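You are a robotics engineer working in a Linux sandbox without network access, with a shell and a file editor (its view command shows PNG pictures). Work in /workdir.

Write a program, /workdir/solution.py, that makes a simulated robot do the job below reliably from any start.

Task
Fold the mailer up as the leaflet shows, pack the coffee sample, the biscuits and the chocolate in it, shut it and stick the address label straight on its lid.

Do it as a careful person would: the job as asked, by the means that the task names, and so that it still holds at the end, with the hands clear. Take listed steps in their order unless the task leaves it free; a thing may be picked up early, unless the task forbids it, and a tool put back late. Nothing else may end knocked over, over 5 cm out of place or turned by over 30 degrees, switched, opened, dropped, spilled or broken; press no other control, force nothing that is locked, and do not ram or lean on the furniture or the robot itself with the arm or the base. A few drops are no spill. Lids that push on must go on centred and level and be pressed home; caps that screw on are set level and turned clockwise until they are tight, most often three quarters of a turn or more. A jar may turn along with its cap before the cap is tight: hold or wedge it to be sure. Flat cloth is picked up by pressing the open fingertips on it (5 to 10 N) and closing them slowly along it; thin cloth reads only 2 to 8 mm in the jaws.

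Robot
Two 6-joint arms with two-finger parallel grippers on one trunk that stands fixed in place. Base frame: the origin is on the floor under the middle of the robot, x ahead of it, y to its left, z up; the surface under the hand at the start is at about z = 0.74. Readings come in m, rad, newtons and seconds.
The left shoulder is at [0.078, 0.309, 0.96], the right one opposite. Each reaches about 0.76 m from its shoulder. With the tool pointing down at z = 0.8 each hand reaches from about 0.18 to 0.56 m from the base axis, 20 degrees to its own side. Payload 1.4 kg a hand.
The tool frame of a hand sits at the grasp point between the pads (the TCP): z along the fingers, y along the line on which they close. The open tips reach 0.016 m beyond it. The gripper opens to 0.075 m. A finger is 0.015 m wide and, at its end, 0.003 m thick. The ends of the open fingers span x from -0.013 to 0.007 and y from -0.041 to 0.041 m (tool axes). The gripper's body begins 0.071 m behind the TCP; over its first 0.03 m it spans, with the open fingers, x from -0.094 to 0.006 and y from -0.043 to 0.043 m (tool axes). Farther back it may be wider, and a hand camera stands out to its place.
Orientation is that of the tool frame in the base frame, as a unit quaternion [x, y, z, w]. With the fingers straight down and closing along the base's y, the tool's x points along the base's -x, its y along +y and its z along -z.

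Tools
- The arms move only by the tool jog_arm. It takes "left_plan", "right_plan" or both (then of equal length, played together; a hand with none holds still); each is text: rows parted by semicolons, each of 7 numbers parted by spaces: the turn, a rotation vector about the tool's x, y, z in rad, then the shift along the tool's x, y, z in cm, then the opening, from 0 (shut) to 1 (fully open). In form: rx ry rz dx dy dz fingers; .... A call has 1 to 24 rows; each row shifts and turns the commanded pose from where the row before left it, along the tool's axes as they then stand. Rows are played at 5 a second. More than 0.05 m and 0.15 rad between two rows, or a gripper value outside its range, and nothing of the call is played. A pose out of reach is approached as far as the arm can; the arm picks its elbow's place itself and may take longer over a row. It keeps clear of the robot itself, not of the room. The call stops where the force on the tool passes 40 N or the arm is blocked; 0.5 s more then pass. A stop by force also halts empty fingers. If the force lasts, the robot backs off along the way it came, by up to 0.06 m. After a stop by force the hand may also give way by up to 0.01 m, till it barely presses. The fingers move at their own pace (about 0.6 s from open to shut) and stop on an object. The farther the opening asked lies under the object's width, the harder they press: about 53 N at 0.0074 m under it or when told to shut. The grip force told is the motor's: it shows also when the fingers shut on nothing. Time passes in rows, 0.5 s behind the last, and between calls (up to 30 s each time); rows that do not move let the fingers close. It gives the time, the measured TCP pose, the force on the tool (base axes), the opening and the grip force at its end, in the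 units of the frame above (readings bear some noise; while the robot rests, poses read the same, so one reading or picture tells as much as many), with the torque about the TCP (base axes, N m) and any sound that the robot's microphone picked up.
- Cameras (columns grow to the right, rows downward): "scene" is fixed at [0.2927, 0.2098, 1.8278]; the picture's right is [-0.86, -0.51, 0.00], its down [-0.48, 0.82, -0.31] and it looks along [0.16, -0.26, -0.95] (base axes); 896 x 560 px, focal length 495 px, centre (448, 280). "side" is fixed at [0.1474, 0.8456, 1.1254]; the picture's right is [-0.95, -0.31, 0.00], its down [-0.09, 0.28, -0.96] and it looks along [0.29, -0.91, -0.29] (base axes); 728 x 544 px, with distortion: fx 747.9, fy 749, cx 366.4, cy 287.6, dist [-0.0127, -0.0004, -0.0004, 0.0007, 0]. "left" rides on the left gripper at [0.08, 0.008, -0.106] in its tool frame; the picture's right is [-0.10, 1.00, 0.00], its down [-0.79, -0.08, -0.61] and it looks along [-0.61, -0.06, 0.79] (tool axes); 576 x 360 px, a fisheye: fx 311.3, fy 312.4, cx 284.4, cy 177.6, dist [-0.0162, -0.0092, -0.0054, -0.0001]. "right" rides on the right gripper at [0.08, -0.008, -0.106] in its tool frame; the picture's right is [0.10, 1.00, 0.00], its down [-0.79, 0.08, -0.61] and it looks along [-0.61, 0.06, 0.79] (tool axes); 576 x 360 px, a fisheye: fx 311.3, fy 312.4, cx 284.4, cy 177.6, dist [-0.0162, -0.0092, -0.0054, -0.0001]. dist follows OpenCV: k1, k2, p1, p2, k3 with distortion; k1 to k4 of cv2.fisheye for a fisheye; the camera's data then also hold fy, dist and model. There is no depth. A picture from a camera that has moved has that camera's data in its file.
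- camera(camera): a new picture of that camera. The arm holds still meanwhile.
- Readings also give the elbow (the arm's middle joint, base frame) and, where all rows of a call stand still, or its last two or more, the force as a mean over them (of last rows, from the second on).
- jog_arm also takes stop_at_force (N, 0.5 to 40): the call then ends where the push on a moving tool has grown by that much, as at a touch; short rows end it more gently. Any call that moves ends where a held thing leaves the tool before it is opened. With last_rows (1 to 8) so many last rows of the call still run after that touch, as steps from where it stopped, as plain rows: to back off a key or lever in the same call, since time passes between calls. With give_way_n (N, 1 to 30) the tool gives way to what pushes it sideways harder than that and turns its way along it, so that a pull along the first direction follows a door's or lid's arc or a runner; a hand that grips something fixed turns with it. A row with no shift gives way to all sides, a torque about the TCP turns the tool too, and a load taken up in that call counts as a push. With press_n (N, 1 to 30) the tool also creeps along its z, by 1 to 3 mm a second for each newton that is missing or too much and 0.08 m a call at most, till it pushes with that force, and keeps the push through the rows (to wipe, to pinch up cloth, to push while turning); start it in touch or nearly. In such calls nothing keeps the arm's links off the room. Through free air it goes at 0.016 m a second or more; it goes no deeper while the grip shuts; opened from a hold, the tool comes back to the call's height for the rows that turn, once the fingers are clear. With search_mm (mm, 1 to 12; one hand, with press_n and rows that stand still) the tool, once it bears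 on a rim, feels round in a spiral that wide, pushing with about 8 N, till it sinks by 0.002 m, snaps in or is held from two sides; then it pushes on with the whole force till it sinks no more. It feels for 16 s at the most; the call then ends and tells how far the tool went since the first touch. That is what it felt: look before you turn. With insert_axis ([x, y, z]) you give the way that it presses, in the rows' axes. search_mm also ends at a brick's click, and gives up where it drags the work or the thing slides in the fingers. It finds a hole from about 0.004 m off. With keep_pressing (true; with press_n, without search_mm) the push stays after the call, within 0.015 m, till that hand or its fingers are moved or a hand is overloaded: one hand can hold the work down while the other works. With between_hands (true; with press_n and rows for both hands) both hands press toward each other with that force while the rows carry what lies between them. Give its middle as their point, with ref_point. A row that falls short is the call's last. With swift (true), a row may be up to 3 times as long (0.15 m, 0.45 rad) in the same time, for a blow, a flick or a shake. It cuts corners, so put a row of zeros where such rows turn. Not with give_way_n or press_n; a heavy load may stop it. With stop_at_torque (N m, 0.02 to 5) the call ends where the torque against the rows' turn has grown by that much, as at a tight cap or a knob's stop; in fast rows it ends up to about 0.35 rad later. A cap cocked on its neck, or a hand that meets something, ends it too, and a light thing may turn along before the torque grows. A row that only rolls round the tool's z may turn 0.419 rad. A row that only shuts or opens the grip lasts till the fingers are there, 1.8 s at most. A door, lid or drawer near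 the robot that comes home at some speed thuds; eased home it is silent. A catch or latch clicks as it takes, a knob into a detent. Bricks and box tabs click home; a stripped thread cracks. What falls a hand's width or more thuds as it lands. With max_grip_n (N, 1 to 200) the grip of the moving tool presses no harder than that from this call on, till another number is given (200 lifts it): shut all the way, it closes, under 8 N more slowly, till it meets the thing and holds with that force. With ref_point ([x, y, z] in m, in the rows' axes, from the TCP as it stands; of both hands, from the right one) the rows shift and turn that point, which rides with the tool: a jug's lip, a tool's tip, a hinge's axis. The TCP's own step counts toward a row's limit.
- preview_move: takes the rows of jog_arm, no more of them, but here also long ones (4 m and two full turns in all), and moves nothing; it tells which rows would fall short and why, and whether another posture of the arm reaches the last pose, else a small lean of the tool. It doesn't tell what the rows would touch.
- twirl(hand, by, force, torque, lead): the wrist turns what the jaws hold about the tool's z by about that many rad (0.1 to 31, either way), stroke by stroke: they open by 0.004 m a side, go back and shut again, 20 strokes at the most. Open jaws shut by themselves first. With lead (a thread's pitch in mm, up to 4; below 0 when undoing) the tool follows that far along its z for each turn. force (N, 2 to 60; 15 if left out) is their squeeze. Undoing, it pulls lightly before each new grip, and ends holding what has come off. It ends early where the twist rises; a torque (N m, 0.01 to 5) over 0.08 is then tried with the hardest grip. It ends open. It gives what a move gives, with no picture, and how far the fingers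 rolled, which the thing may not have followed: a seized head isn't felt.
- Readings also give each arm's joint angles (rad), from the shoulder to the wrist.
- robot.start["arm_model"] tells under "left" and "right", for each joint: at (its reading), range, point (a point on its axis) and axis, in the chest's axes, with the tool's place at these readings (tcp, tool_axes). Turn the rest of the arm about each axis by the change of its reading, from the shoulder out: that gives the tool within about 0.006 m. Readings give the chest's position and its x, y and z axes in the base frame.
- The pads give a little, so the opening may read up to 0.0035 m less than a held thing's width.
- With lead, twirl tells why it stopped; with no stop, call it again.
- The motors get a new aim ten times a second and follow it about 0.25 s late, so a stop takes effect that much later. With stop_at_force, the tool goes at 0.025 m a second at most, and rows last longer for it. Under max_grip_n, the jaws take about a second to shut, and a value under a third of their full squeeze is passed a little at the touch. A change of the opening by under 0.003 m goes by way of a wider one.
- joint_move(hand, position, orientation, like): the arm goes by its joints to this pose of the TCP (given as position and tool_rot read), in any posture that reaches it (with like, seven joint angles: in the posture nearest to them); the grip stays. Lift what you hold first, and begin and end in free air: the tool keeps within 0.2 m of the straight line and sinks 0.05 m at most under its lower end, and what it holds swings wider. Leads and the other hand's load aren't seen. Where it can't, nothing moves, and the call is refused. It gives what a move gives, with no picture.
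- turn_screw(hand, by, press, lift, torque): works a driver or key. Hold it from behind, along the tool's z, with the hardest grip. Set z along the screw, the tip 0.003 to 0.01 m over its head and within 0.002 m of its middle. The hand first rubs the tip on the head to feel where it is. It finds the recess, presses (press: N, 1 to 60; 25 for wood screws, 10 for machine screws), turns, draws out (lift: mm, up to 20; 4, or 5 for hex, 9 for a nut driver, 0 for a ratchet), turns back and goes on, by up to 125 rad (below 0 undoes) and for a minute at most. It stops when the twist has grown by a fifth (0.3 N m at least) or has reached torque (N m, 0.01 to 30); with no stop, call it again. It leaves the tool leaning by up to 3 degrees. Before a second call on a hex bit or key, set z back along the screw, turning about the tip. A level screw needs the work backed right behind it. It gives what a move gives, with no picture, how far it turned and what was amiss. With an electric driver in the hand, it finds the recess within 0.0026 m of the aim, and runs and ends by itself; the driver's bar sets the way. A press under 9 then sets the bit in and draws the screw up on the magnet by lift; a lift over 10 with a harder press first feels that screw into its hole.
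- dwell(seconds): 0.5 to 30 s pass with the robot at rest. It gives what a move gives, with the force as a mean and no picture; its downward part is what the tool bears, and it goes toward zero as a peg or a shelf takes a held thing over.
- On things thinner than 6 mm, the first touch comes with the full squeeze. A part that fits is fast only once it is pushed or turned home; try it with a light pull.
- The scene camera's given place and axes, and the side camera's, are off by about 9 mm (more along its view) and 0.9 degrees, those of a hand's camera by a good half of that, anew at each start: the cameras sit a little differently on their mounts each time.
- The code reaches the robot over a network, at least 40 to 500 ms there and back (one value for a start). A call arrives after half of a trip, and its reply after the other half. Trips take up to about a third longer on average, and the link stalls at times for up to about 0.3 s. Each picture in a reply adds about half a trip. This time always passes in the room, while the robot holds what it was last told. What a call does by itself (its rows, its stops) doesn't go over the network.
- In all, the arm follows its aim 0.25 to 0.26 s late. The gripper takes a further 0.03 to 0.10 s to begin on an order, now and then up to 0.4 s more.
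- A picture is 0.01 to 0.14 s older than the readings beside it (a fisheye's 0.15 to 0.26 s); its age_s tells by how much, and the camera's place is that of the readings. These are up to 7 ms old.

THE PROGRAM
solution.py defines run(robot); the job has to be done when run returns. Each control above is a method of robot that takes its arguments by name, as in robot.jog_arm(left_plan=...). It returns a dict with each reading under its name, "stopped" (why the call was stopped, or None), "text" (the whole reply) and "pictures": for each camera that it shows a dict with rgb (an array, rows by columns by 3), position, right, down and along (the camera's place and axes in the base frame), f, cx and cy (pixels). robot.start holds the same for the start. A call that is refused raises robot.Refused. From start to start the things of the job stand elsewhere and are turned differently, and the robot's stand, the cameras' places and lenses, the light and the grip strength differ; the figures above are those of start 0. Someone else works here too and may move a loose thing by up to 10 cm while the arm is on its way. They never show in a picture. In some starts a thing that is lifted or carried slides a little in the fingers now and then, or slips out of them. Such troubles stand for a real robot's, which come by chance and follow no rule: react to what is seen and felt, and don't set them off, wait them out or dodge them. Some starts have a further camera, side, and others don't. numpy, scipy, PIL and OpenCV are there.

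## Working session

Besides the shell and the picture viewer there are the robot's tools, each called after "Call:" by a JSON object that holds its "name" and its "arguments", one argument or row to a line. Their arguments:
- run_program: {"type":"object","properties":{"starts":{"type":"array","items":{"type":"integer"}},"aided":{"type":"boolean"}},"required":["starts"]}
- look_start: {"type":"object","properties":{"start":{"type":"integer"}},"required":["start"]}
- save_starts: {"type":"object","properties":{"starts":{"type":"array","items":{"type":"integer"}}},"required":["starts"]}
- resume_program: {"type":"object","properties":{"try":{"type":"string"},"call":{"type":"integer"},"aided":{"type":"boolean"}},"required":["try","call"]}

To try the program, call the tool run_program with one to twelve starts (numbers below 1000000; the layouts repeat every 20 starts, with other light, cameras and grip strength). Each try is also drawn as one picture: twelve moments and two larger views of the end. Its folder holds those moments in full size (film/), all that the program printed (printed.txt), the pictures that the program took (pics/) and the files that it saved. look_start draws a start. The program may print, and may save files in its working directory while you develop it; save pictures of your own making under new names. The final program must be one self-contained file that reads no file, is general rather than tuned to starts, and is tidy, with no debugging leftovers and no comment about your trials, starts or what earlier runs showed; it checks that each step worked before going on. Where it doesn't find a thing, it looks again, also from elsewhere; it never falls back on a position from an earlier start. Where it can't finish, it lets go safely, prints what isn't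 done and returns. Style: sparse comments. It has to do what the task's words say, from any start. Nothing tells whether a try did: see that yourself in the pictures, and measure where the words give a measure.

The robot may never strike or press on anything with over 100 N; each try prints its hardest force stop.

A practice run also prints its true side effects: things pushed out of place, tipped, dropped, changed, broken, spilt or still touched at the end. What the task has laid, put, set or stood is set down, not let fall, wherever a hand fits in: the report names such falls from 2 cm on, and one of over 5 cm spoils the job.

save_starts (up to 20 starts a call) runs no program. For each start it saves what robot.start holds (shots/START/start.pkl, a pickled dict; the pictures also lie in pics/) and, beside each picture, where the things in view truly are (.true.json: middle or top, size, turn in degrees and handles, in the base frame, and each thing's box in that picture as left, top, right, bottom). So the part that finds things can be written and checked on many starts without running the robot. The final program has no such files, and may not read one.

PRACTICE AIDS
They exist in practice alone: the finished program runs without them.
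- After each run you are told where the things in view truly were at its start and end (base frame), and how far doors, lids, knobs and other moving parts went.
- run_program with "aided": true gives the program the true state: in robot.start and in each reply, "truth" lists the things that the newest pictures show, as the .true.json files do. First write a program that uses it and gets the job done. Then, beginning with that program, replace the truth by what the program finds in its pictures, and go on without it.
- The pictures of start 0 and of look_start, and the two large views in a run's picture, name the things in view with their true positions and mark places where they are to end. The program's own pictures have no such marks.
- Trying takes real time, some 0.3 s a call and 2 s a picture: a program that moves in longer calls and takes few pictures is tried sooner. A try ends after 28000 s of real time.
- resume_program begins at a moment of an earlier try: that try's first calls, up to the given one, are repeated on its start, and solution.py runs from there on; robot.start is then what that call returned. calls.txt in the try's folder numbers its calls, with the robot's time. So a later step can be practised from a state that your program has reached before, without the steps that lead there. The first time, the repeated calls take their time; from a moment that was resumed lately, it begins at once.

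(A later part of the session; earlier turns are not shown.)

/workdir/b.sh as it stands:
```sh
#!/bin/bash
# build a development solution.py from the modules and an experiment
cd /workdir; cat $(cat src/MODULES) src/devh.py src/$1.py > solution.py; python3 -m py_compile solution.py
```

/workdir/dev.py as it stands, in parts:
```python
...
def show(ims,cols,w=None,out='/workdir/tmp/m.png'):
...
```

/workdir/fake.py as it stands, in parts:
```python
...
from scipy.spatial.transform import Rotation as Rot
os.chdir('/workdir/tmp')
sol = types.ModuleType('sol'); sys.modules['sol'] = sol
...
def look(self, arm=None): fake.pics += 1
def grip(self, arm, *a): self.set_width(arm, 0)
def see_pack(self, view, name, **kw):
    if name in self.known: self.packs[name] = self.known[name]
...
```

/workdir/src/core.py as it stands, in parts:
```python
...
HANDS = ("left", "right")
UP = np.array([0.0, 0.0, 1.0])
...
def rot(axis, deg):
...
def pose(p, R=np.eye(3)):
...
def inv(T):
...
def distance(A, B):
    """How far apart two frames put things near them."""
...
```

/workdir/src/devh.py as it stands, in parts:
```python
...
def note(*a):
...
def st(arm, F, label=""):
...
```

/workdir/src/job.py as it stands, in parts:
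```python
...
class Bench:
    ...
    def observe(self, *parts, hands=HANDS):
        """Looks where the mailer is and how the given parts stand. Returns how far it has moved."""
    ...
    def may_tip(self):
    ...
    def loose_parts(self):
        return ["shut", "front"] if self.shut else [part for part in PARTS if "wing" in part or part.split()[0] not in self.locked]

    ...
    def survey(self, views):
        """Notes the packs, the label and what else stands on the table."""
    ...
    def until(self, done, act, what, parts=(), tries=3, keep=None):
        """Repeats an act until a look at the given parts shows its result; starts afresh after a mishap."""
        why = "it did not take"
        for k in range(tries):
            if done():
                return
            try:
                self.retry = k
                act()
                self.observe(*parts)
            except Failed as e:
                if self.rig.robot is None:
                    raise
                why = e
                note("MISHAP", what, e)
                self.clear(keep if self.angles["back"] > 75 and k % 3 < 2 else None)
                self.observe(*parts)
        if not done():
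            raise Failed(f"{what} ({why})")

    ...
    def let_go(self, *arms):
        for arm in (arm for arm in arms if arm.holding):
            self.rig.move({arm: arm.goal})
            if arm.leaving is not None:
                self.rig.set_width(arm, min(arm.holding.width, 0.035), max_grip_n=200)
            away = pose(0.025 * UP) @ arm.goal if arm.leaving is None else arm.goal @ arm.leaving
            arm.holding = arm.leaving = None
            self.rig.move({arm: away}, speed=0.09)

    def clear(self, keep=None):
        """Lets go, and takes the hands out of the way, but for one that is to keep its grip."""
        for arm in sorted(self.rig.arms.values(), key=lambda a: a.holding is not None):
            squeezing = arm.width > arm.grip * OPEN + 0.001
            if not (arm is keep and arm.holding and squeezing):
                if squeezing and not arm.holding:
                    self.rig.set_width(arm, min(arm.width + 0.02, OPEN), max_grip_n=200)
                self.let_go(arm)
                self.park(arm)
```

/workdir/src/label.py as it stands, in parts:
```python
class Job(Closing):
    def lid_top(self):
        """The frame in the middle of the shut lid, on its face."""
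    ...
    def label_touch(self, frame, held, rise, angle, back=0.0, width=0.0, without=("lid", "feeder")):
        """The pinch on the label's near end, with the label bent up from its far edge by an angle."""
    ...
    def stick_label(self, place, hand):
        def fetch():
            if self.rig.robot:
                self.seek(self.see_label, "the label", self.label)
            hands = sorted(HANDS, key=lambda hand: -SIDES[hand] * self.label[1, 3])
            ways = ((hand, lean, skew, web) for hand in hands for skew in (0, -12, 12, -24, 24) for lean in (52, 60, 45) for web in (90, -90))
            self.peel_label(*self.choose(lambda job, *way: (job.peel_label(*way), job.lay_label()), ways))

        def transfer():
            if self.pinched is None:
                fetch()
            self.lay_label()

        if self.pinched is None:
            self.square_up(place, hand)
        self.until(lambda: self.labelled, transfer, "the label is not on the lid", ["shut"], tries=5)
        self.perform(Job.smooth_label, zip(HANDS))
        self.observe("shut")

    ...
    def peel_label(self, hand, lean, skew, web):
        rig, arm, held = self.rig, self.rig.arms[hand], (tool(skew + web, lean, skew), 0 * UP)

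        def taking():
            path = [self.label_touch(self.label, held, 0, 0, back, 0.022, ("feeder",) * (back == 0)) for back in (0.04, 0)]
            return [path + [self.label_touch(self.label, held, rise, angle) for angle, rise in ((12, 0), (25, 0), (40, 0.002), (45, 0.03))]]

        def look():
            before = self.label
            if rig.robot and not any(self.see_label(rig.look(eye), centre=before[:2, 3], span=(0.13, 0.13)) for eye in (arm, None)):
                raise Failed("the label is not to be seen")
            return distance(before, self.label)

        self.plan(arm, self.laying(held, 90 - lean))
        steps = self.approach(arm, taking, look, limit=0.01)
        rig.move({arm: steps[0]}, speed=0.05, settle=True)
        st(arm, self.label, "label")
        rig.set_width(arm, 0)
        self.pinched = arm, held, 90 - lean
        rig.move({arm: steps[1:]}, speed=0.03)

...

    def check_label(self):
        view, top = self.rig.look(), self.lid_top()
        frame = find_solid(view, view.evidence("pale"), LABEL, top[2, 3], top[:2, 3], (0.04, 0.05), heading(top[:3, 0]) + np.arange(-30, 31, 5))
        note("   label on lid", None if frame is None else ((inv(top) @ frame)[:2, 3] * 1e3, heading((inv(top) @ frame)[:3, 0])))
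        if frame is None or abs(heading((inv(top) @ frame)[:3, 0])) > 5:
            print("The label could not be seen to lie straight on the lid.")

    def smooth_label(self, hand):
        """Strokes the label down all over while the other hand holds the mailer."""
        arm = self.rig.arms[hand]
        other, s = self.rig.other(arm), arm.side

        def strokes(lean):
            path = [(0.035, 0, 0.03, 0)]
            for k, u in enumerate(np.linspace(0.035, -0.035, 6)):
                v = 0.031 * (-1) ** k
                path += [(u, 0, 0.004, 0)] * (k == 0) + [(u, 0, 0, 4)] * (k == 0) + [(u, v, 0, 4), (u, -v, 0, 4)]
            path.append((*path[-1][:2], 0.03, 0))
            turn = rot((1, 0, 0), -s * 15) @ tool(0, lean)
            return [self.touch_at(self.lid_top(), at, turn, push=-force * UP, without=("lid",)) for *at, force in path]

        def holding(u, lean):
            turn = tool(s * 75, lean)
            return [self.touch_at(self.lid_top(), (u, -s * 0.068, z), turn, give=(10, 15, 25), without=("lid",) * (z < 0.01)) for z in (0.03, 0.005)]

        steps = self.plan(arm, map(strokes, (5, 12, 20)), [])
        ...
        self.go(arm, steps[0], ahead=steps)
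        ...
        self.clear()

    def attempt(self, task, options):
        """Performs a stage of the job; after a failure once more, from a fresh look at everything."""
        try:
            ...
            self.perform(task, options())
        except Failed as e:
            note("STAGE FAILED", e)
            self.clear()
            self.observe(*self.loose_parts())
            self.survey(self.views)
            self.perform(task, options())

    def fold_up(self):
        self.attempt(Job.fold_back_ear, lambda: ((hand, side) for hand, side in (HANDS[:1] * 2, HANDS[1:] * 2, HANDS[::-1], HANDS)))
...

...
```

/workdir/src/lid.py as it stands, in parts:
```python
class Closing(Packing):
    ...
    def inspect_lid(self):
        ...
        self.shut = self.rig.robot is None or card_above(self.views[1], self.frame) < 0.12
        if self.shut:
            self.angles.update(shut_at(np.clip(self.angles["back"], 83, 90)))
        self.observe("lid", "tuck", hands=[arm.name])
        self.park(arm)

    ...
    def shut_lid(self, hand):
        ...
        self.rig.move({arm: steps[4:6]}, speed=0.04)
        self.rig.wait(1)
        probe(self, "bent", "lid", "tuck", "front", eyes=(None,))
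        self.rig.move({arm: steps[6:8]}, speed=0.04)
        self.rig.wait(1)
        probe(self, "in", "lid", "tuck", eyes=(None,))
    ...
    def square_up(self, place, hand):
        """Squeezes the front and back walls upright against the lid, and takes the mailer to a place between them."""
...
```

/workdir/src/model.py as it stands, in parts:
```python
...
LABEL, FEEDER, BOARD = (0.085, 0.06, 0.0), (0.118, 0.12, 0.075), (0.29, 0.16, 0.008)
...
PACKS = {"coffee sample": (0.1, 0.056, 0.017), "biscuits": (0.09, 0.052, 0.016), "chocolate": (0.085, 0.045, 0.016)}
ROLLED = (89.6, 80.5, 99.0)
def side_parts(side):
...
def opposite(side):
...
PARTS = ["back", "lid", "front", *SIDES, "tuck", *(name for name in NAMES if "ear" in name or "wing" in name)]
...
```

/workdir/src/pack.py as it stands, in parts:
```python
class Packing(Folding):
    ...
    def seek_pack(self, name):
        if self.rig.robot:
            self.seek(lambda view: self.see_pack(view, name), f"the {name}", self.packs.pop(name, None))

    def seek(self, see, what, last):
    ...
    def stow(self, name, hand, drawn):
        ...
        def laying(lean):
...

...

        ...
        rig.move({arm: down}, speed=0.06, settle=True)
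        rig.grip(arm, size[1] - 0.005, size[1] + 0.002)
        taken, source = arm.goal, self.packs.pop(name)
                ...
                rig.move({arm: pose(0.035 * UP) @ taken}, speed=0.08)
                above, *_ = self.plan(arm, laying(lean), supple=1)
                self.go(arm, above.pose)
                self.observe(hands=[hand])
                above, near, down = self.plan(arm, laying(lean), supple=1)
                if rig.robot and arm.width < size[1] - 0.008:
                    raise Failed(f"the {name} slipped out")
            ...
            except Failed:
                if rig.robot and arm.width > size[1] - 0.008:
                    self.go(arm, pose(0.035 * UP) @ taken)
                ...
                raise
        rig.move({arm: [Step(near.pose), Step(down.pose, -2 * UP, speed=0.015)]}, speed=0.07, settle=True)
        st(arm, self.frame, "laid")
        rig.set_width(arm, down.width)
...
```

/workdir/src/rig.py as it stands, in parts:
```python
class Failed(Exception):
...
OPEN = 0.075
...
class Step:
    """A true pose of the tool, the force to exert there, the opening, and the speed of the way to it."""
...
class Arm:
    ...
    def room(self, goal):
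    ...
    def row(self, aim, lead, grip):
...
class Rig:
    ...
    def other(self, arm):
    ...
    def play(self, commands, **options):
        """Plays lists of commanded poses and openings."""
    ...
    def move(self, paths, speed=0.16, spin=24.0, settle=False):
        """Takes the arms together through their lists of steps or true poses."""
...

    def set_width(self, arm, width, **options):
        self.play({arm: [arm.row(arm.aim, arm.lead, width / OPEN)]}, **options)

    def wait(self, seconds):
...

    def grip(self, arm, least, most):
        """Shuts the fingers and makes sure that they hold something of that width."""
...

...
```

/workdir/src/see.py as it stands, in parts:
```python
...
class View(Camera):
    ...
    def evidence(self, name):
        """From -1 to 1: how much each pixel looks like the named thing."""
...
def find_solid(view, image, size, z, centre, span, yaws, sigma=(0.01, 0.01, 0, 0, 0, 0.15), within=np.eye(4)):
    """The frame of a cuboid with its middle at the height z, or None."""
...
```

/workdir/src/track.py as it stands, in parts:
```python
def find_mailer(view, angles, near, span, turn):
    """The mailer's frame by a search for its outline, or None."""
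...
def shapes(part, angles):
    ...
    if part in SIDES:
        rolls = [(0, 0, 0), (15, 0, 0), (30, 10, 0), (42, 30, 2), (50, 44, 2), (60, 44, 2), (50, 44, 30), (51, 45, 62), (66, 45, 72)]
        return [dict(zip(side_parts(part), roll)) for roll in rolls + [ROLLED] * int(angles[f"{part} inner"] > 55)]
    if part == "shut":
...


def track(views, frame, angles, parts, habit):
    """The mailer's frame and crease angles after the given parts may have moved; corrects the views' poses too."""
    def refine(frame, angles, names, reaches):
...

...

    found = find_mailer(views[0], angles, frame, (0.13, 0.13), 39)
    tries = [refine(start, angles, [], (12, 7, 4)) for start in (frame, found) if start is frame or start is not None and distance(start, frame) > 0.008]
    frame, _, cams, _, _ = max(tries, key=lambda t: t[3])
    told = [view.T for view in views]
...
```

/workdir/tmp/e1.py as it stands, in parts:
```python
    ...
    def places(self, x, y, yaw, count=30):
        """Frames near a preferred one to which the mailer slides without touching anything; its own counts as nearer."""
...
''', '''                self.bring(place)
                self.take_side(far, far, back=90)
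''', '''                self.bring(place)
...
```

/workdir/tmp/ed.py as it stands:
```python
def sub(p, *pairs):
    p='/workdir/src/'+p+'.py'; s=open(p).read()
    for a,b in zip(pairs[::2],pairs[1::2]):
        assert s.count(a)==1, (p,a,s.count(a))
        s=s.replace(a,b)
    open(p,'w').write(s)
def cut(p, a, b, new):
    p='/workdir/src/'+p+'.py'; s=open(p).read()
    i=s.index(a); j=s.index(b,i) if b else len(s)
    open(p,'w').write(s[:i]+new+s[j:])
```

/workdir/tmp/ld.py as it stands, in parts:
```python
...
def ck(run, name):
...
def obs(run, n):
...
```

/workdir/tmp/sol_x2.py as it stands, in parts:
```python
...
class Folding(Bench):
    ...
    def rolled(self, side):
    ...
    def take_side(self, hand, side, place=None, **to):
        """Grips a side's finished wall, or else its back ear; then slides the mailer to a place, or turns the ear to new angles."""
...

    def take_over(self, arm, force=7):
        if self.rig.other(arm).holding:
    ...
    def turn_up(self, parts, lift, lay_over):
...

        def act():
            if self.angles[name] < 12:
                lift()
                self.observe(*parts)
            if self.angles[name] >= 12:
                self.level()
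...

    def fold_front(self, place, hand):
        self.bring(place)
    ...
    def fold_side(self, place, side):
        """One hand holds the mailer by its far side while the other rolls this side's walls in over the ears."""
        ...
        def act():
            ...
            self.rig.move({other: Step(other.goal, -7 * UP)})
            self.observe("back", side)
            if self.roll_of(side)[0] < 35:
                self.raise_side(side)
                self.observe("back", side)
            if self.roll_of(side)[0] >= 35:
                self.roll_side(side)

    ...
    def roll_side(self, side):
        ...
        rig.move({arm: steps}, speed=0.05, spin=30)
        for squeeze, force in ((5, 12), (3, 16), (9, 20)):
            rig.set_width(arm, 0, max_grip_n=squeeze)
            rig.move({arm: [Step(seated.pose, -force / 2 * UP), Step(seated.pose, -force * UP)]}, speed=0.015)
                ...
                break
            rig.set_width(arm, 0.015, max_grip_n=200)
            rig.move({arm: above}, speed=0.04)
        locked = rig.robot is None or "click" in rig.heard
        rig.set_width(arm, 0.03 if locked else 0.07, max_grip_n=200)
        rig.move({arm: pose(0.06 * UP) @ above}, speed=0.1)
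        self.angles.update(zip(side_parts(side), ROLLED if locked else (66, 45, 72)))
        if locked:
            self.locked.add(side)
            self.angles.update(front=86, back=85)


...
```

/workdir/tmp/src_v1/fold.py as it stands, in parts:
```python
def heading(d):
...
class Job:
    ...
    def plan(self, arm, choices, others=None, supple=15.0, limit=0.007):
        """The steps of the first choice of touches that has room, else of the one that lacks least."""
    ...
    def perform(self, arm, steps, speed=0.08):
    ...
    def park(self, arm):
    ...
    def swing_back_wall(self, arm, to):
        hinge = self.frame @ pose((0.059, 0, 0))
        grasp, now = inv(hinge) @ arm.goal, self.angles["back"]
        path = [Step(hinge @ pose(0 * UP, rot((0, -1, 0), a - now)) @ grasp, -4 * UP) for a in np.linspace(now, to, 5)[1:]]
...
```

```bash
cd /workdir; for s in 22 39 35; do echo == $s; grep -B7 -A3 -m1 "STAGE FAILED" runs/084_start$s/dbg.txt | sed -E 's/  */ /g' | cut -c1-210; done; grep -h -B3 -A3 -m1 "STOPPED" runs/084_start22/dbg.txt runs/084_start35/dbg.txt | sed -E 's/  */ /g' | cut -c1-200; grep -n "def distance" -A4 src/core.py; cat src/devh.py | sed -n 1,200p
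```

```text
== 22
[553] TEXT heard: click, click
[553] seat 2 l tip [ 9.7 95.3 10.1] miss [-5.2 4.1 -2.5] w 9.3 f [-3. 2. 25.]
[561] see (0.379 -0.123 -2) err [1.6 2.3] -0.8 146/311 Louter=89/90 Ltop=81/85 Linner=99/94 Rbear=97/90 
[564] see (0.378 -0.122 -2) err [0.5 2.8] -0.5 151/200 Rbear=96/90 Linner=99/94 WIDE
[564] see (0.378 -0.122 -2) err [0.5 3.4] -0.8 160/186 Lwing=80/0 Rbear=96/90 WIDE
[582] see (0.377 -0.125 -1) err [-0.6 0.5] 0.2 872/1079 back=85 front=88 lid=-3/-0 Rbear=96/90 
[582] CHECKPOINT fold_side_left t=887 real=2179 pics=99 {'prev': 318, 'jog_': 719, 'came': 214, 'dwel': 14} cpu 315
[583] STAGE FAILED the left hand has no room (left wing)
[586] see (0.377 -0.125 -1) err [-0.4 0.4] 0.2 1005/1087 back=85 lid=-2/-0 front=91 Router=0/0 Rtop=-0/0 Rinner=-1/0 tuck=-1/-0 Lwing=-0 Rfear=89/89 Rbear=90/90 Rwing=-1/-0 
[586] chose fold_side 0 (0.390 -0.035 0) right lack 0.0
[597] see (0.377 -0.124 -1) err [-0.4 1.2] 0.1 354/384 
== 39
[539] TEXT heard: click, click
[539] seat 2 l tip [ 7.4 92.1 5.1] miss [-7.3 0.9 -7.3] w 9.5 f [-3. 0. 26.]
[547] see (0.383 -0.041 -3) err [2.3 1. ] 0.3 229/415 Louter=87/90 Ltop=81/88 Linner=100/91 Rbear=96/88 Lbear=97/90 
[550] see (0.382 -0.041 -2) err [1. 0.9] 0.8 193/269 Rfear=87/81 Rbear=96/88 Ltop=81/88 Linner=100/91 Lbear=97/90 WIDE
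[550] see (0.382 -0.040 -3) err [0.5 1.6] -0.1 200/256 Lwing=79/0 Rbear=98/88 Ltop=80/88 Linner=99/91 Lbear=97/90 WIDE
[568] see (0.382 -0.042 -2) err [0.7 0.1] 0.8 736/999 back=84 front=91 lid=-1 Rbear=98/88 Lwing=79/0 
[568] CHECKPOINT fold_side_left t=852 real=2129 pics=99 {'prev': 325, 'jog_': 771, 'came': 214, 'dwel': 17} cpu 276
[569] STAGE FAILED the left hand has no room (left wing)
[572] see (0.382 -0.042 -2) err [0.9 0. ] 0.8 916/1020 back=85 lid=-1 front=86 Router=1/0 Rtop=-1/0 Rinner=-1/-0 tuck=-2/-0 Lwing=-0/0 Rfear=0/81 Rbear=87/88 Rwing=-1/0 
[572] chose fold_side 0 (0.382 -0.042 -2) right lack 0.0
[581] see (0.382 -0.040 -2) err [1.2 1.8] 0.7 425/456 Ltop=80/88 Linner=99/91 
== 35
[456] plan work sweep_ear left lack 4.0 left front ear choice 0
[483] see (0.378 -0.057 2) err [-1.4 0.9] 0.1 461/786 Lfear=85/84 front=86/85 Lbear=88/71 
[486] see (0.379 -0.057 1) err [-1. 0.] 0.1 668/780 WIDE
[486] see (0.379 -0.057 2) err [-0.7 0. ] 0.1 674/778 WIDE
[486] see (0.347 -0.055 1) err [-33. 2.6] -0.1 147/441 back=112/38 Router=29/0 Rtop=10/0 Lfear=91/84 Lbear=88/71 WIDE
[499] see (0.380 -0.057 2) err [ 0.3 -0.5] 0.2 1212/1373 floor=-1 back=38 
[499] CHECKPOINT fold_front_right t=730 real=2138 pics=90 {'prev': 292, 'jog_': 553, 'came': 186, 'dwel': 13} cpu 372
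[500] STAGE FAILED the left hand has no room (beam)
[503] see (0.380 -0.057 2) err [ 0.3 -0.9] 0.3 1218/1355 back=39 lid=6 front=85 Louter=-0 Ltop=1 Linner=1/-0 Router=-0/0 Rtop=0/0 Rinner=1/0 tuck=5 Lfear=83 Lbear=72 Lwing=0 Rfear=93/91 Rbear=97/96 Rwing=0/0 
[503] chose fold_side 1 (0.380 -0.057 2) right lack 5.3
[514] see (0.380 -0.057 2) err [ 0.4 -0.6] 0.3 509/611 
[48] chose fold_back_ear 0 left left lack 0.0
[67] see (0.305 -0.218 -27) err [0.5 0.4] -0.1 408/422 
[78] see (0.305 -0.218 -27) err [0.4 0.3] -0.0 412/430 Lbear=19/19 
[88] STOPPED stopped in row 16 (left hand): the force on the tool passed its limit at 40 N (the readings are from after the stop); the commanded pose is now the measured one
[88] MISHAP the left back ear flap does not stand a move ended early: stopped in row 16 (left hand): the force on the tool passed its limit at 40 N (the readings are from after the stop); the commande
[98] see (0.304 -0.220 -27) err [0.5 0.8] -0.1 759/761 Lbear=92 
[98] CHECKPOINT fold_back_ear_left_left t=158 real=372 pics=27 {'prev': 53, 'jog_': 118, 'came': 52} cpu 53
--
[69] see (0.328 -0.130 6) err [0.4 0.3] -0.0 451/507 
[80] see (0.328 -0.130 6) err [0.3 0.3] -0.1 451/505 Lbear=27/27 
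[100] see (0.328 -0.130 6) err [0.5 0.1] 0.0 574/617 
[104] STOPPED stopped in row 14 (left hand): the force on the tool passed its limit at 40 N (the readings are from after the stop); the commanded pose is now the measured one
[104] MISHAP the left back ear flap does not stand a move ended early: stopped in row 14 (left hand): the force on the tool passed its limit at 40 N (the readings are from after the stop); the command
[114] see (0.329 -0.132 6) err [ 0.1 -0.5] -0.1 1028/1056 Lbear=85 
[114] CHECKPOINT fold_back_ear_left_left t=163 real=385 pics=30 {'prev': 53, 'jog_': 115, 'came': 59} cpu 56
68:def distance(A, B):
69-    """How far apart two frames put things near them."""
70-    return np.dot(gap(A, B), (1, 0.12))
71-
72-


import pickle, glob, os, sys, time, traceback
np.set_printoptions(suppress=True, linewidth=220, precision=1)
_dbg = open("dbg.txt", "w"); _t0 = time.time()
VERBOSE = bool(os.environ.get("V")); FAKE = False; TRACE = os.environ.get("V") == "2"
def note(*a):
    print(f"[{Link.n}]", *[("%.2f" % x if isinstance(x, float) else x) for x in a], file=_dbg, flush=True)
def show(option):
    return " ".join("(%.3f %.3f %.0f)" % (*o[:2, 3], heading(o[:3, 0])) if isinstance(o, np.ndarray) else str(o) for o in option)
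class Link:
    until = 2700; n = 0; truth = {}; last = None; pics = 0; real = {}
    def __init__(s, robot): s.r = robot; s.start = robot.start; s.Refused = robot.Refused
    def __getattr__(s, name):
        if name.startswith("__"): raise AttributeError(name)
        def call(**kw):
            t0 = time.time(); r = getattr(s.r, name)(**kw); Link.n += 1; Link.real[name] = Link.real.get(name, 0) + time.time() - t0
            if name == "preview_move":
                if "every row is in reach" not in r["text"]: note("PREVIEW", r["text"][:200].replace("\n", " | "))
                return r
            if name == "camera":
                Link.pics += 1; Link.truth.update({x["name"]: x for x in r.get("truth") or []}); return r
            Link.last = r; Link.truth = {}
            if r["time_s"] > Link.until: raise TimeoutError("stage too long")
            big = {h[0]: np.round(r[h + "_force"]) for h in HANDS if np.linalg.norm(r.get(h + "_force", 0)) > 30}
            if big: note("   force", big, sys._getframe(3).f_code.co_name)
            if r.get("stopped"): note("STOPPED", r["stopped"][:200])
            for l in r["text"].split("\n"):
                if l.split(":")[0] not in KNOWN and not l.startswith(("left", "right", "chest", "stopped")): note("TEXT", l[:160])
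            return r
        return call
KNOWN = {"time_s", "", "stops so far"}
def st(arm, F, label=""):
    if sys._getframe(1).f_locals["self"].rig.robot and not FAKE:
        note("  ", label, arm.name[0], "tip", (apply(inv(F), arm.tip) * 1e3).round(1), "miss", (inv(F)[:3, :3] @ (arm.tip - apply(arm.goal, TIP)) * 1e3).round(1), "w %.1f" % (arm.width * 1e3), "f", arm.force.round())
def probe(job, label, *keys, eyes=(None, "left", "right")):
    if job.rig.robot and not FAKE:
        Link.truth = {}
        for e in eyes: job.rig.call("camera", camera=e or "scene")
        A = {PART[n[7:]]: t["now"] for n, t in Link.truth.items() if "now" in t}; F = true_frame()
        note("   probe", label, "" if F is None else (inv(job.frame) @ job.off @ F)[:2, 3] * 1e3, *[f"{short(k)}={A[k]:.0f}" for k in keys if k in A])
def trace(t, tilt, lack, names):
    if TRACE: note("     key", t.at * 1e3, "tilt", tilt, {n: round(float(l) * 1e3, 1) for n, l in zip(names, lack) if l > 0.0005})
PART = {"front wall": "front", "back wall": "back", "lid": "lid", "tuck flap": "tuck"}
for _s in SIDES: PART.update({f"{_s} outer wall": f"{_s} outer", f"{_s} wall top": f"{_s} top", f"{_s} inner wall": f"{_s} inner", f"{_s} lid wing": f"{_s} wing", f"{_s} front ear": f"{_s} front ear", f"{_s} back ear": f"{_s} back ear"})
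def short(k): return "".join(w[0].upper() if w in SIDES else w[0] if w in ("front", "back") and " " in k else w[:5] for w in k.split())
def true_frame():
    m = Link.truth.get("mailer"); return m and on_table(*m["centre"][:2], m["yaw"] + 90)
def keep(job, name):
    if FAKE or job.rig.robot is None: return
    Link.until = 2700
    twin = copy.deepcopy(job, {id(job.rig.robot): None, id(job.views): []}); twin.planned = None
    pickle.dump((Link.n, twin), open(f"ck_{name}.pkl", "wb"), protocol=4); note("CHECKPOINT", name, "t=%.0f real=%.0f pics=%d" % (Link.last["time_s"], time.time() - _t0, Link.pics), {k[:4]: int(v) for k, v in Link.real.items()}, "cpu", int(time.process_time()))
def resume(robot, run, name):
    Link.n, job = pickle.load(open(f"/workdir/runs/{run}/ck_{name}.pkl", "rb")); job.rig.robot = robot; Link.until = robot.start["time_s"] + 330
    for k, v in dict(locked=set(), pinched=None, labelled=False, retry=0, shut=False, board=None, board_shift=np.zeros(3)).items(): job.__dict__.setdefault(k, v)
    for a in job.rig.arms.values() if not FAKE else ():
        old = a.read; a.take(robot.start)
        if gap(old, a.read)[0] > 0.004:
            note("REPLAY OFFSET", a.name, (a.read[:3, 3] - old[:3, 3]) * 1e3)
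            a.sent, a.aim = a.read @ inv(old) @ a.sent, a.read @ inv(old) @ a.aim
    return job
USE_TRUTH, SAVE = False, True
_track = Bench.track
def dev_track(self, guess, parts, habit):
    if FAKE: return self.frame @ pose(np.r_[np.random.normal(0, 0.0006, 2), 0], rz(np.random.normal(0, 0.3))), {k: np.float64(a + (k in parts) * np.random.normal(0, 1)) for k, a in guess.items()}, 100, 100
    A = {PART[n[7:]]: t["now"] for n, t in Link.truth.items() if "now" in t}
    F = true_frame(); F = None if F is None else self.off @ F
    if SAVE:
        V = [dict({k: x for k, x in v.__dict__.items() if k not in ("rgb", "red", "yellow", "light", "brown")}, png=cv2.imencode(".png", v.rgb)[1]) for v in self.views]
        pickle.dump((V, self.frame, guess, parts, F, A, Link.truth, self.off), open("obs_%04d.pkl" % Link.n, "wb"))
    t0 = time.time(); frame, angles, agree, seen = _track(self, guess, parts, habit)
    names = [n for p in parts for n in shapes(p, guess)[0]]
    err = "" if F is None else "err %s %.1f" % ((frame[:2, 3] - F[:2, 3]) * 1e3, wrap(heading(frame[:3, 0]) - heading(F[:3, 0])))
    off = [k for k in A if k not in names and abs(A[k] - angles[k]) > 5]
    note(" see", show([frame]), err, f"{agree}/{seen}", *[f"{short(k)}={angles[k]:.0f}" + (f"/{A[k]:.0f}" if k in A else "") for k in names + off if not habit or k in A and abs(A[k] - angles[k]) > 5], "WIDE" * bool(habit), *(["tilt", Link.truth["mailer"]["tilt"]] if F is not None and Link.truth["mailer"]["tilt"] else []))
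    if USE_TRUTH and F is not None:
        if distance(frame, F) > 0.004: frame = F
        return frame, {**angles, **A}, 100, 100
    return frame, angles, agree, seen
Bench.track = dev_track
_prepare = View.prepare
def dev_prepare(self, balls, covers=()): self.balls, self.covers = balls, covers; _prepare(self, balls, covers)
View.prepare = dev_prepare
def staged(cls, name):
    f = getattr(cls, name)
    def g(self, *a):
        r = f(self, *a)
        if self.rig.robot and sys._getframe(1).f_code.co_name in ("perform", "finish", "main", "fill"): keep(self, name + "".join("_" + x for x in a if isinstance(x, str)))
        return r
    g.__name__ = name; setattr(cls, name, g)
for _c, _n in ((Folding, "fold_back_ear"), (Folding, "fold_back"), (Folding, "fold_front"), (Folding, "fold_side"), (Packing, "pack"), (Closing, "bend_tuck"), (Closing, "close"), (Job, "stick_label")): staged(_c, _n)
def begin(robot):
    rig = Rig(robot); job = Job(rig, calibrate(rig)); rig.look()
    F = true_frame(); job.off = np.eye(4) if F is None else job.frame @ inv(F)
    keep(job, "cal"); return job
def run(robot):
    import types
    mod = types.ModuleType("sol"); sys.modules["sol"] = mod
    for k, v in list(globals().items()):
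        if isinstance(v, type) and v.__module__ == __name__: v.__module__ = "sol"; setattr(mod, k, v)
    try: main(Link(robot))
    except Exception: note("CRASH", repr(sys.exc_info()[1]), [f"{f.name}:{f.lineno}" for f in traceback.extract_tb(sys.exc_info()[2]) if f.name not in ("g", "perform")][2:]); print("CRASH")
    note("END real=%.0f pics=%d" % (time.time() - _t0, Link.pics))
```

```bash
cd /workdir; cat > tmp/e20.py <<'E'
import sys; sys.path.insert(0,'/workdir/tmp')
from ed import sub, cut
sub('rig','''    def set_width(self, arm, width, **options):
        self.play({arm: [arm.row(arm.aim, arm.lead, width / OPEN)]}, **options)''','''    def set_width(self, arm, width, squeeze=200):
        self.play({arm: [arm.row(arm.aim, arm.lead, width / OPEN)]}, max_grip_n=squeeze)''',
'def grip(self, arm, least, most):','def grip(self, arm, least, most, squeeze=200):',
'''        self.set_width(arm, 0)
''','''        self.set_width(arm, 0, squeeze)
''')
sub('job','0.035), max_grip_n=200)','0.035))','OPEN), max_grip_n=200)','OPEN))',
'''        return ["shut", "front"] if self.shut else [part for part in PARTS if "wing" in part or part.split()[0] not in self.locked]''',
'''        if self.shut:
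            return ["shut", "front"]
        return [part for part in PARTS if (bool(self.stowed) if "wing" in part else part.split()[0] not in self.locked)]''',
'''                self.clear(keep if self.angles["back"] > 75 and k % 3 < 2 else None)
                self.observe(*parts)''','''                self.clear(keep if self.angles["back"] > 75 and k % 3 < 2 else None)
                self.observe(*dict.fromkeys([*parts, *["floor", "back"] * self.may_tip()]))''')
sub('fold','''    def take_over(self''','''    def lean_back(self, arm, to):
        """Lets the back wall, which a hand holds by an ear, lean back to an angle."""
        hinge, turns = self.frame @ pose((0.059, 0, 0)), np.linspace(0, self.angles["back"] - to, 5)
        grasp, self.angles["back"] = inv(hinge) @ arm.goal, to
        self.rig.move({arm: [Step(hinge @ pose(0 * UP, rot((0, 1, 0), a)) @ grasp, -4 * UP) for a in turns[1:]]}, speed=0.06, spin=25)

    def let_go(self, *arms):
        """A back wall that sprang open by itself would throw the mailer over, so it is eased back first."""
        for arm in arms:
            if arm.leaving is not None and self.angles["back"] > 75 and not any(map(self.rolled, HANDS)):
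                with contextlib.suppress(Failed):
                    self.lean_back(arm, 45.0)
        super().let_go(*arms)

    def take_over(self''')
cut('fold','''        hinge = self.frame @ pose((0.059, 0, 0))
        grasp = inv(hinge) @ arm.goal''','''    def fold_front(''','''        self.rig.wait(1)
        self.let_go(arm)

''')
sub('fold','''        def act():
            if not other.holding and self.rolled(far):''','''        def act():
            if distance(self.frame, place) > 0.025:
                self.clear()
                self.observe(*["floor", "back"] * self.may_tip())
            if not other.holding and self.rolled(far):''',
'self.take_side(far, far, back=90)','self.take_side(far, far, back=89)',
'''            self.observe("back", side)
            if not self.locked and self.retry % 3 != 1:''','''            self.observe("back", side)
            # A lid that stands quite upright has its wing in the way of the rising wall.
            if not self.locked and self.angles["back"] > (upright := 84 if self.retry else 87) + 1:
                self.lean_back(other, upright)
                self.rig.move({other: Step(other.goal, -7 * UP)})
            if not self.locked and self.retry % 3 != 1:''',
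'''        for squeeze, force in ((5, 12), (3, 16), (9, 20)):
            rig.set_width(arm, 0, max_grip_n=squeeze)''','''        for squeeze, force in ((5, 12), (3, 16), (9, 20), (18, 18), (4, 20), (10, 21)):
            rig.set_width(arm, 0, squeeze)''',
'''            rig.set_width(arm, 0.015, max_grip_n=200)
            rig.move({arm: above}, speed=0.04)
''','''            rig.set_width(arm, 0.015)
            rig.move({arm: above}, speed=0.04, settle=force >= 20)
            if rig.heard.count("click") >= 2:
                break
''','0.03 if locked else 0.07, max_grip_n=200)','0.03 if locked else 0.07)',
'ROLLED if locked else (66, 45, 72)))','ROLLED if locked else (51, 45, 62)))',
'''            self.angles.update(front=86, back=85)''','''            self.angles.update(front=86, back=85)
        self.park(arm)''')
sub('track','''        return [dict(zip(side_parts(part), roll)) for roll in rolls + [ROLLED] * int(angles[f"{part} inner"] > 55)]''',
'''        inner = angles[f"{part} inner"]
        return [dict(zip(side_parts(part), roll)) for roll in rolls + [ROLLED] * int(inner > 55) if roll[2] > inner - 45]''',
'''(50, 44, 30), (51, 45, 62), (66, 45, 72)]''','''(50, 44, 30), (51, 45, 62), (51, 32, 64), (66, 45, 72)]''',
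'''    found = find_mailer(views[0], angles, frame, (0.13, 0.13), 39)
    tries = [refine(start, angles, [], (12, 7, 4)) for start in (frame, found) if start is frame or start is not None and distance(start, frame) > 0.008]
''','''    found = [find_mailer(views[0], angles, frame, span, turn) for span, turn in [((0.13, 0.13), 39)] + [((0.25, 0.4), 90)] * bool(habit)]
    tries = [refine(start, angles, [], (12, 7, 4)) for start in (frame, *(T for T in found if T is not None and distance(T, frame) > 0.008))]
''')
sub('pack','rig.grip(arm, size[1] - 0.005, size[1] + 0.002)','rig.grip(arm, size[1] - 0.007, size[1] + 0.003, 20)',
'''                above, *_ = self.plan(arm, laying(lean), supple=1)
''','''                self.observe(hands=[opposite(hand)])
                above, *_ = self.plan(arm, laying(lean), supple=1)
''','arm.width < size[1] - 0.008','arm.width < size[1] - 0.01','arm.width > size[1] - 0.008','arm.width > size[1] - 0.01',
'''        rig.move({arm: [Step(near.pose), Step(down.pose, -2 * UP, speed=0.015)]}, speed=0.07, settle=True)
''','''        rig.move({arm: near.pose}, speed=0.07, settle=True)
        rig.move({arm: Step(down.pose, -2 * UP)}, speed=0.015)
''')
sub('label','''        if self.pinched is None:
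            self.square_up(place, hand)
        self.until(lambda: self.labelled, transfer, "the label is not on the lid", ["shut"], tries=5)
        self.perform(Job.smooth_label, zip(HANDS))
        self.observe("shut")
''','''        if self.pinched is None:
            self.square_up(place, hand)
        self.until(lambda: self.labelled, transfer, "the label is not on the lid", ["shut"], tries=5)
        self.perform(Job.smooth_label, zip(HANDS))
        self.observe("shut")
        if self.rig.robot and self.label_turn() is None:
            self.labelled, self.pinched = False, None
            raise Failed("the label is not on the lid")
''','''            ways = ((hand, lean, skew, web) for hand in hands for skew in (0, -12, 12, -24, 24) for lean in (52, 60, 45) for web in (90, -90))
''','''            tilts = sorted(itertools.product((52, 60, 45), (0, -12, 12, -24, 24)), key=lambda tilt: abs(tilt[1]) + 15 * (tilt[0] < 50))
            ways = ((hand, lean, skew, web) for hand in hands for lean, skew in tilts for web in (90, -90))
''','''            return [path + [self.label_touch(self.label, held, rise, angle) for angle, rise in ((12, 0), (25, 0), (40, 0.002), (45, 0.03))]]''',
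'''            path.append(replace(path[-1], at=path[-1].at + 0.003 * UP))
            return [path + [self.label_touch(self.label, held, rise, angle) for angle, rise in ((12, 0), (25, 0), (40, 0.002), (45, 0.03))]]''',
'''        st(arm, self.label, "label")
        rig.set_width(arm, 0)
        self.pinched = arm, held, 90 - lean
        rig.move({arm: steps[1:]}, speed=0.03)''','''        st(arm, self.label, "under")
        rig.move({arm: steps[1]}, speed=0.02, settle=True)
        st(arm, self.label, "label")
        rig.set_width(arm, 0)
        st(arm, self.label, "pinched")
        self.pinched = arm, held, 90 - lean
        rig.move({arm: steps[2:]}, speed=0.03)''')
cut('label','''    def check_label(self):''','''    def smooth_label(''','''    def label_turn(self):
        """By how many degrees the label lies askew on the lid, or None if it is not there."""
        view, top = self.rig.look(), self.lid_top()
        frame = find_solid(view, view.evidence("pale"), LABEL, top[2, 3], top[:2, 3], (0.04, 0.05), heading(top[:3, 0]) + np.arange(-30, 31, 5))
        note("   label on lid", None if frame is None else ((inv(top) @ frame)[:2, 3] * 1e3, heading((inv(top) @ frame)[:3, 0])))
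        return None if frame is None else abs(heading((inv(top) @ frame)[:3, 0]))

''')
cut('label','''        """Performs a stage of the job; after''','''    def fold_up(''','''        """Performs a stage of the job; after a failure again, from a fresh look at everything."""
        for k in range(3):
            try:
                if k:
                    self.clear()
                    self.observe(*self.loose_parts())
                self.survey(self.views if k else [self.rig.look()])
                return self.perform(task, options())
            except Failed as e:
                note("STAGE FAILED", e)
                failure = e
        raise failure

''')
sub('label','''        if self.rig.robot:
            self.check_label()
''','''        if self.rig.robot and ((turn := self.label_turn()) is None or turn > 5):
            raise Failed("the label is not seen to lie straight on the lid")
''','''    except Failed as e:
        print(f"Stopped, since {e}.")
        try:
            job.clear()
        except Failed:''','''    except Exception as e:
        print(f"Stopped: {e}.")
        try:
            job.clear()
        except Failed:''')
E
python3 tmp/e20.py; cat src/x2.py; cat fake.py; ./b.sh x2; cat tmp/ld.py; cat tmp/pk2.py
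```

```text
def main(robot):
    job = begin(robot); job.survey([job.rig.look(eye) for eye in (None, *job.rig.arms.values())])
    job.fold_up(); job.fill(); job.shut_and_label()
# kinematic stand-in for the robot, to check plans offline:  python3 fake.py [starts | r]
import sys, pickle, os, json, glob, time, traceback, numpy as np, types
os.environ['OMP_NUM_THREADS']='1'
from scipy.spatial.transform import Rotation as Rot
os.chdir('/workdir/tmp')
sol = types.ModuleType('sol'); sys.modules['sol'] = sol
exec(compile(open(os.environ.get('SOL', '/workdir/solution.py')).read(), 'solution.py', 'exec'), sol.__dict__)
class Fake:
    Refused = RuntimeError
    def __init__(s, start):
        s.start = pickle.load(open(f'/workdir/shots/{start}/start.pkl', 'rb')); s.t = 0; s.calls = 0; s.pics = 0; s.truth = {}
        for f in glob.glob(f'/workdir/shots/{start}/pics/*.true.json'):
            j = json.load(open(f))
            for t in (j if isinstance(j, list) else j.get('things', j)): s.truth[t['name']] = t
    def reply(s):
        r = dict(stopped=None, text='click click'); s.calls += 1
        for h in sol.HANDS:
            T = s.rig.arms[h].aim
            r.update({h + '_position': T[:3, 3], h + '_tool_rot': Rot.from_matrix(T[:3, :3]).as_quat(), h + '_grip_width': s.rig.arms[h].grip * .075, h + '_force': np.zeros(3)})
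        for a in s.rig.arms.values():
            if len(a.load): r[a.name + '_grip_width'] = 0.056
        return r
    def jog_arm(s, **kw):
        for h in sol.HANDS:
            if h + '_plan' in kw:
                rows = np.array([r.split() for r in kw[h + '_plan'].split(';')], float)
                if np.linalg.norm(rows[:, :3], axis=1).max() > .15 or np.linalg.norm(rows[:, 3:6], axis=1).max() > 5: print('ROW TOO LONG')
        s.t += len(rows) / 5 + .6
        return s.reply()
    def preview_move(s, **kw): return dict(text='every row is in reach')
    def dwell(s, seconds): s.t += seconds; return s.reply()
sol.FAKE = True
sol.note = lambda *a: print(*[("%.2f" % x if isinstance(x, float) else x) for x in a], flush=True)
def look(self, arm=None): fake.pics += 1
def grip(self, arm, *a): self.set_width(arm, 0)
def see_pack(self, view, name, **kw):
    if name in self.known: self.packs[name] = self.known[name]
    return True
def see_label(self, view, **kw):
    self.label = self.known['label']; self.things["feeder"] = sol.cuboid("feeder", self.label @ sol.pose((0.041, 0, -0.0375)), sol.FEEDER, 0.012); return True
def seek_pack(self, name): pass
def stow_again(self, name):
    if self.lies_well(name): self.stowed.append(name)
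    else: self.perform(sol.Packing.stow, [(name, hand, drawn) for drawn in (False, True) for hand in sol.HANDS])
sol.Rig.look, sol.Rig.grip = look, grip
sol.Bench.see_label, sol.Packing.seek_pack = see_label, seek_pack
sol.Bench.see_pack = lambda *a, **k: True
sol.Job.see_held_label = lambda self, view, guess: guess
sol.card_above = lambda *a: 0
_sb = sol.Bench.see_board
sol.Bench.see_board = lambda self, view: view and _sb(self, view)
sol.Job.check_label = lambda self: None
_survey = sol.Bench.survey
sol.Bench.survey = lambda self, views: _survey(self, [v for v in views if v])
_resume = sol.resume
def resume(robot, run, name):
    job = _resume(robot, run, name); fake.rig = job.rig; job.known = {'label': job.label}; return job
sol.resume = resume
def begin(robot):
    rig = fake.rig = sol.Rig(robot); T = fake.truth
    rig.move({a: sol.Step(sol.parked(a), width=.075) for a in rig.arms.values()})
    job = sol.Job(rig, sol.on_table(*T['mailer']['centre'][:2], T['mailer']['yaw'] + 90))
    v = sol.View(fake.start['pictures']['scene']); v.hand = None; v.prepare(np.zeros((0, 4)))
    job.packs = {n: sol.pose(T[n]['centre'], sol.rz(T[n]['yaw'])) for n in sol.PACKS}
    off = sol.pose((job.packs['chocolate'][:3, 3] - sol.find_pack(v, 'chocolate', .748)[:3, 3]) * (1, 1, 0)); v.T = off @ v.T
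    job.known = {'label': sol.pose(T['address label']['centre'], sol.rz(T['address label']['yaw'] + 90))}
    job.survey([v])
    return job
sol.begin = begin
for n in sys.argv[1:] or [17]:
    fake = Fake(int(n)); t0 = time.time(); print('=== start', n)
    try: sol.main(fake)
    except sol.Failed as e: print('FAILED', e, [f.name for f in traceback.extract_tb(sys.exc_info()[2]) if f.name not in ('g','perform','choose')][2:])
    print('robot time %.0f s, %d calls, %d pics, cpu %.0f s' % (fake.t, fake.calls, fake.pics, time.time() - t0))
import sys, pickle, os, types, glob, numpy as np
os.environ['OMP_NUM_THREADS']='1'; os.chdir('/workdir/tmp')
sol = types.ModuleType('sol'); sys.modules['sol'] = sol
exec(compile(open(os.environ.get('SOL', '/workdir/solution.py')).read(), 'solution.py', 'exec'), sol.__dict__)
sol.note = lambda *a: print(*[("%.2f" % x if isinstance(x, float) else x) for x in a], flush=True)
globals().update({k: v for k, v in sol.__dict__.items() if not k.startswith('__')})
def ck(run, name):
    job = pickle.load(open(glob.glob(f'/workdir/runs/{run}*')[0] + f'/ck_{name}.pkl', 'rb'))[1]
    return job
def obs(run, n):
    V, frame, guess, parts, F, A, truth, off = pickle.load(open(glob.glob(f'/workdir/runs/{run}*')[0] + '/obs_%04d.pkl' % n, 'rb'))
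    views = []
    for d in V:
        v = sol.View.__new__(sol.View); v.__dict__.update(d); v.rgb = cv2.imdecode(d['png'], 1); v.prepare(d['balls']); views.append(v)
    return views, frame, guess, parts, F, A, truth
def steps_of(job, arm, steps):
    F = inv(job.frame)
    for s in steps:
        T = F @ s.pose; r = arm.as_read(s.pose); C = F @ arm.true(arm.bent(r, np.array(s.push, float)) @ r)
        print('tip', apply(T, TIP) * 1e3, 'cmd', apply(C, TIP) * 1e3, 'z', T[:3, 2] * 100, 'y', T[:3, 1] * 100, 'q', np.degrees(arm.chain.ik(r)[0]).round())
from ld import *
import json
from PIL import Image
def view(run,name):
    d=glob.glob(f'/workdir/runs/{run}*')[0]
    j=json.load(open(f'{d}/pics/{name}.json')); j['rgb']=np.array(Image.open(f'{d}/pics/{name}.png').convert('RGB'))
    return View(j)
def placed(job,v,hand):
    v.told,v.hand=v.T,hand; arm=job.rig.arms[hand]
    s=arm.side
    R=np.array([[-0.10*s,1,0],[-0.79,-0.08*s,-0.61],[-0.61,-0.06*s,0.79]]).T
    C=pose((0.08,0.008*s,-0.106),Rot.from_matrix(R).as_matrix())
    v.tool=v.T@inv(C); v.q=arm.chain.ik(v.tool)[0]; v.T=job.rig.placed(v)
    _,_,c,r=arm_balls(arm,v.tool,0.07); v.prepare(np.c_[apply(arm.error(v.q),c),r]); return v
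if __name__=='__main__':
    sol.VERBOSE=True; rows=[]
    for run,pic,name in (('084_start31','822_left','biscuits'),('084_start38','779_left','chocolate'),('084_start38','1004_left','coffee sample'),('084_start38','1022_left','coffee sample')):
        job=ck(run,'cal'); v=placed(job,view(run,pic),'left')
        c=apply(v.tool,(0,0,0.04))[:2]
        F=find_pack(v,name,.748,c,(0.13,0.13)); print(run,name,None if F is None else F[:3,3]*1e3)
        g=lambda e: np.repeat(((np.nan_to_num(e)+1)*127).astype(np.uint8)[...,None],3,2)
        rows.append(np.hstack([v.rgb,g(v.evidence(name)),g(v.evidence('pale'))]))
    Image.fromarray(np.vstack(rows)).save('m.png')
```

```bash
cd /workdir; python3 - <<'E'
import sys; sys.path.insert(0,'/workdir/tmp')
from ed import sub, cut
sub('fold','            if distance(self.frame, place) > 0.025:','            if other.holding and distance(self.frame, place) > 0.025:')
sub('see','''    return find_solid(view, image, PACKS[name], z, centre, span, range(0, 180, 6), (0.01, 0.01, 0.002 * bool(view.hand), 0, 0, 0.15))
''','''    frame = find_solid(view, image, PACKS[name], z, centre, span, range(0, 180, 6), (0.01, 0.01, 0.002 * bool(view.hand), 0, 0, 0.15))
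    if frame is not None:
        frame[2, 3] = np.clip(frame[2, 3], z - 0.002, z + 0.002)
    return frame
''')
E
sed -i 's/sol.Job.check_label = lambda self: None/sol.Job.label_turn = lambda self: 0/' fake.py; ./b.sh x2; cd tmp; python3 - <<'E'
from ld import *
import time
for n in (775,799,805):
    views, frame, guess, parts, F, A, truth = obs("084_start22",n)
    t=time.time(); fr,ang,agree,seen=track(views,frame,{**guess,'back':85,'lid':0,'tuck':0},['back','lid','front','tuck'],12)
    print(n,(fr[:2,3]-F[:2,3])*1e3,heading(fr[:3,0])-heading(F[:3,0]),agree,seen,{k:round(ang[k]) for k in ('back','lid','tuck')},time.time()-t)
E
cd ..; (OMP_NUM_THREADS=1 python3 fake.py 35 > tmp/f35.txt 2>&1 & OMP_NUM_THREADS=1 python3 fake.py 38 > tmp/f38.txt 2>&1; wait); grep -v "take_side\|room " tmp/f35.txt | cut -c1-150; grep -v "take_side\|room " tmp/f38.txt | cut -c1-150
```

```text
775 [-0.1  0.9] 0.10135892016226222 403 459 {'back': 85, 'lid': 2, 'tuck': -8} 2.6881916522979736
799 [0.9 0.2] -0.5672047455379605 696 784 {'back': 85, 'lid': 2, 'tuck': -8} 2.4319827556610107
805 [0.8 0.3] -0.5863028764562657 693 781 {'back': 84, 'lid': 2, 'tuck': -8} 2.428722381591797
=== start 35
 chose fold_back_ear 0 left left lack 0.0
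 chose fold_back 4 (0.325 -0.105 -9) lack 3.1
 chose swing_back_wall 0 0 left lack 1.6
 chose fold_front 10 (0.375 -0.085 0) right lack 4.8
  plan work sweep_ear left lack 3.0 left front ear choice 0
 chose fold_side 0 (0.373 -0.083 0) left lack 0.0
 chose fold_side 0 (0.390 -0.035 0) right lack 0.0
 chose pack 0 (0.345 -0.035 0) lack 1.7
 chose stow 1 biscuits left False lack 4.2
 chose stow 0 biscuits left False lack 4.0
  plan stow perform left lack 4.0 front choice 0
  plan stow perform left lack 4.0 front choice 0
 chose stow 0 coffee sample left False lack 0.0
 chose stow 0 coffee sample left False lack 0.0
 chose stow 1 chocolate left True lack 0.2
 chose stow 2 chocolate left True lack 0.4
 chose close 0 (0.349 -0.033 1) lack 0.4
 chose bend_tuck 0 left lack 0.0
 chose shut_lid 0 left lack 0.0
 chose stick_label 0 (0.351 -0.034 1) left lack 0.0
 chose <lambda> 0 right 52 0 90 lack 0.0
 chose smooth_label 0 left lack 0.0
 chose square_up 0 (0.351 -0.035 1) left lack 0.0
robot time 741 s, 319 calls, 198 pics, cpu 43 s
=== start 38
 chose fold_back_ear 0 left left lack 0.0
 chose fold_back 0 (0.345 -0.030 0) lack 0.0
 chose swing_back_wall 0 0 left lack 0.0
 chose fold_front 0 (0.375 -0.035 0) right lack 2.8
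  plan work sweep_ear left lack 2.9 left front ear choice 0
  plan work sweep_ear left lack 2.9 left front ear choice 0
 chose fold_side 0 (0.376 -0.034 0) left lack 0.0
 chose fold_side 0 (0.378 -0.033 0) right lack 0.0
 chose pack 0 (0.345 -0.035 0) lack 0.0
 chose stow 2 chocolate left False lack 0.4
 chose stow 0 chocolate left False lack 0.0
 chose stow 2 biscuits left True lack 0.4
 chose stow 2 biscuits left True lack 0.4
 chose stow 1 coffee sample left True lack 0.2
 chose stow 2 coffee sample left True lack 0.4
   board dragged [-82.6  12.2   0. ]
   board dragged [ 82.6 -12.2   0. ]
 chose close 0 (0.348 -0.038 -1) lack 1.7
 chose bend_tuck 0 left lack 0.0
 chose shut_lid 0 left lack 0.0
 chose stick_label 0 (0.375 -0.035 0) left lack 0.0
 chose <lambda> 0 right 52 0 90 lack 0.0
 chose smooth_label 0 left lack 0.0
 chose square_up 0 (0.376 -0.036 -1) left lack 0.0
robot time 779 s, 330 calls, 203 pics, cpu 33 s
```

```bash
cd /workdir/tmp; python3 - <<'E' 2>&1 | cut -c1-170 | tail -60
from ld import *
job=ck("084_start35","fold_front_right"); job.rig.covers=[]
print(show([job.frame]),{k:round(float(a)) for k,a in job.angles.items() if abs(a)>3}, list(job.things), job.room()(job.frame))
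P=list(job.places(0.365,-0.035,0,60)); print(len(P),[show([p]) for p in P[:12]])
for T in P[:5]:
  for side in HANDS:
    twin=copy.deepcopy(job); twin.lack=0
    try: twin.fold_side(T,side); print(show([T]),side,twin.lack)
    except Failed as e:
        import traceback; print(show([T]),side,e,[f.name for f in traceback.extract_tb(sys.exc_info()[2])][3:])
E
```

```text
(0.380 -0.057 2) {'front': 86, 'back': 38, 'lid': 8, 'left front ear': 85, 'left back ear': 75, 'right front ear': 94, 'right back ear': 96} ['board', 'feeder', 'leaflet'
60 ['(0.380 -0.057 2)', '(0.365 -0.060 0)', '(0.345 -0.060 0)', '(0.385 -0.060 0)', '(0.365 -0.060 -9)', '(0.365 -0.060 9)', '(0.325 -0.060 0)', '(0.405 -0.060 0)', '(0.3
(0.380 -0.057 2) left 0.004512504428749732
(0.380 -0.057 2) right 0.0008478505822388238
(0.365 -0.060 0) left 0.005267801422465523
(0.365 -0.060 0) right the right hand has no room (beam) ['until', 'act', 'roll_side', 'approach', 'plan']
(0.345 -0.060 0) left the left hand has no room (beam) ['until', 'act', 'roll_side', 'approach', 'plan']
(0.345 -0.060 0) right the right hand has no room (beam) ['until', 'act', 'roll_side', 'approach', 'plan']
(0.385 -0.060 0) left 0.004512504428749732
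(0.385 -0.060 0) right 0.0008478505822388238
(0.365 -0.060 -9) left 0.004512474626427345
(0.365 -0.060 -9) right the right hand has no room (beam) ['until', 'act', 'roll_side', 'approach', 'plan']
```

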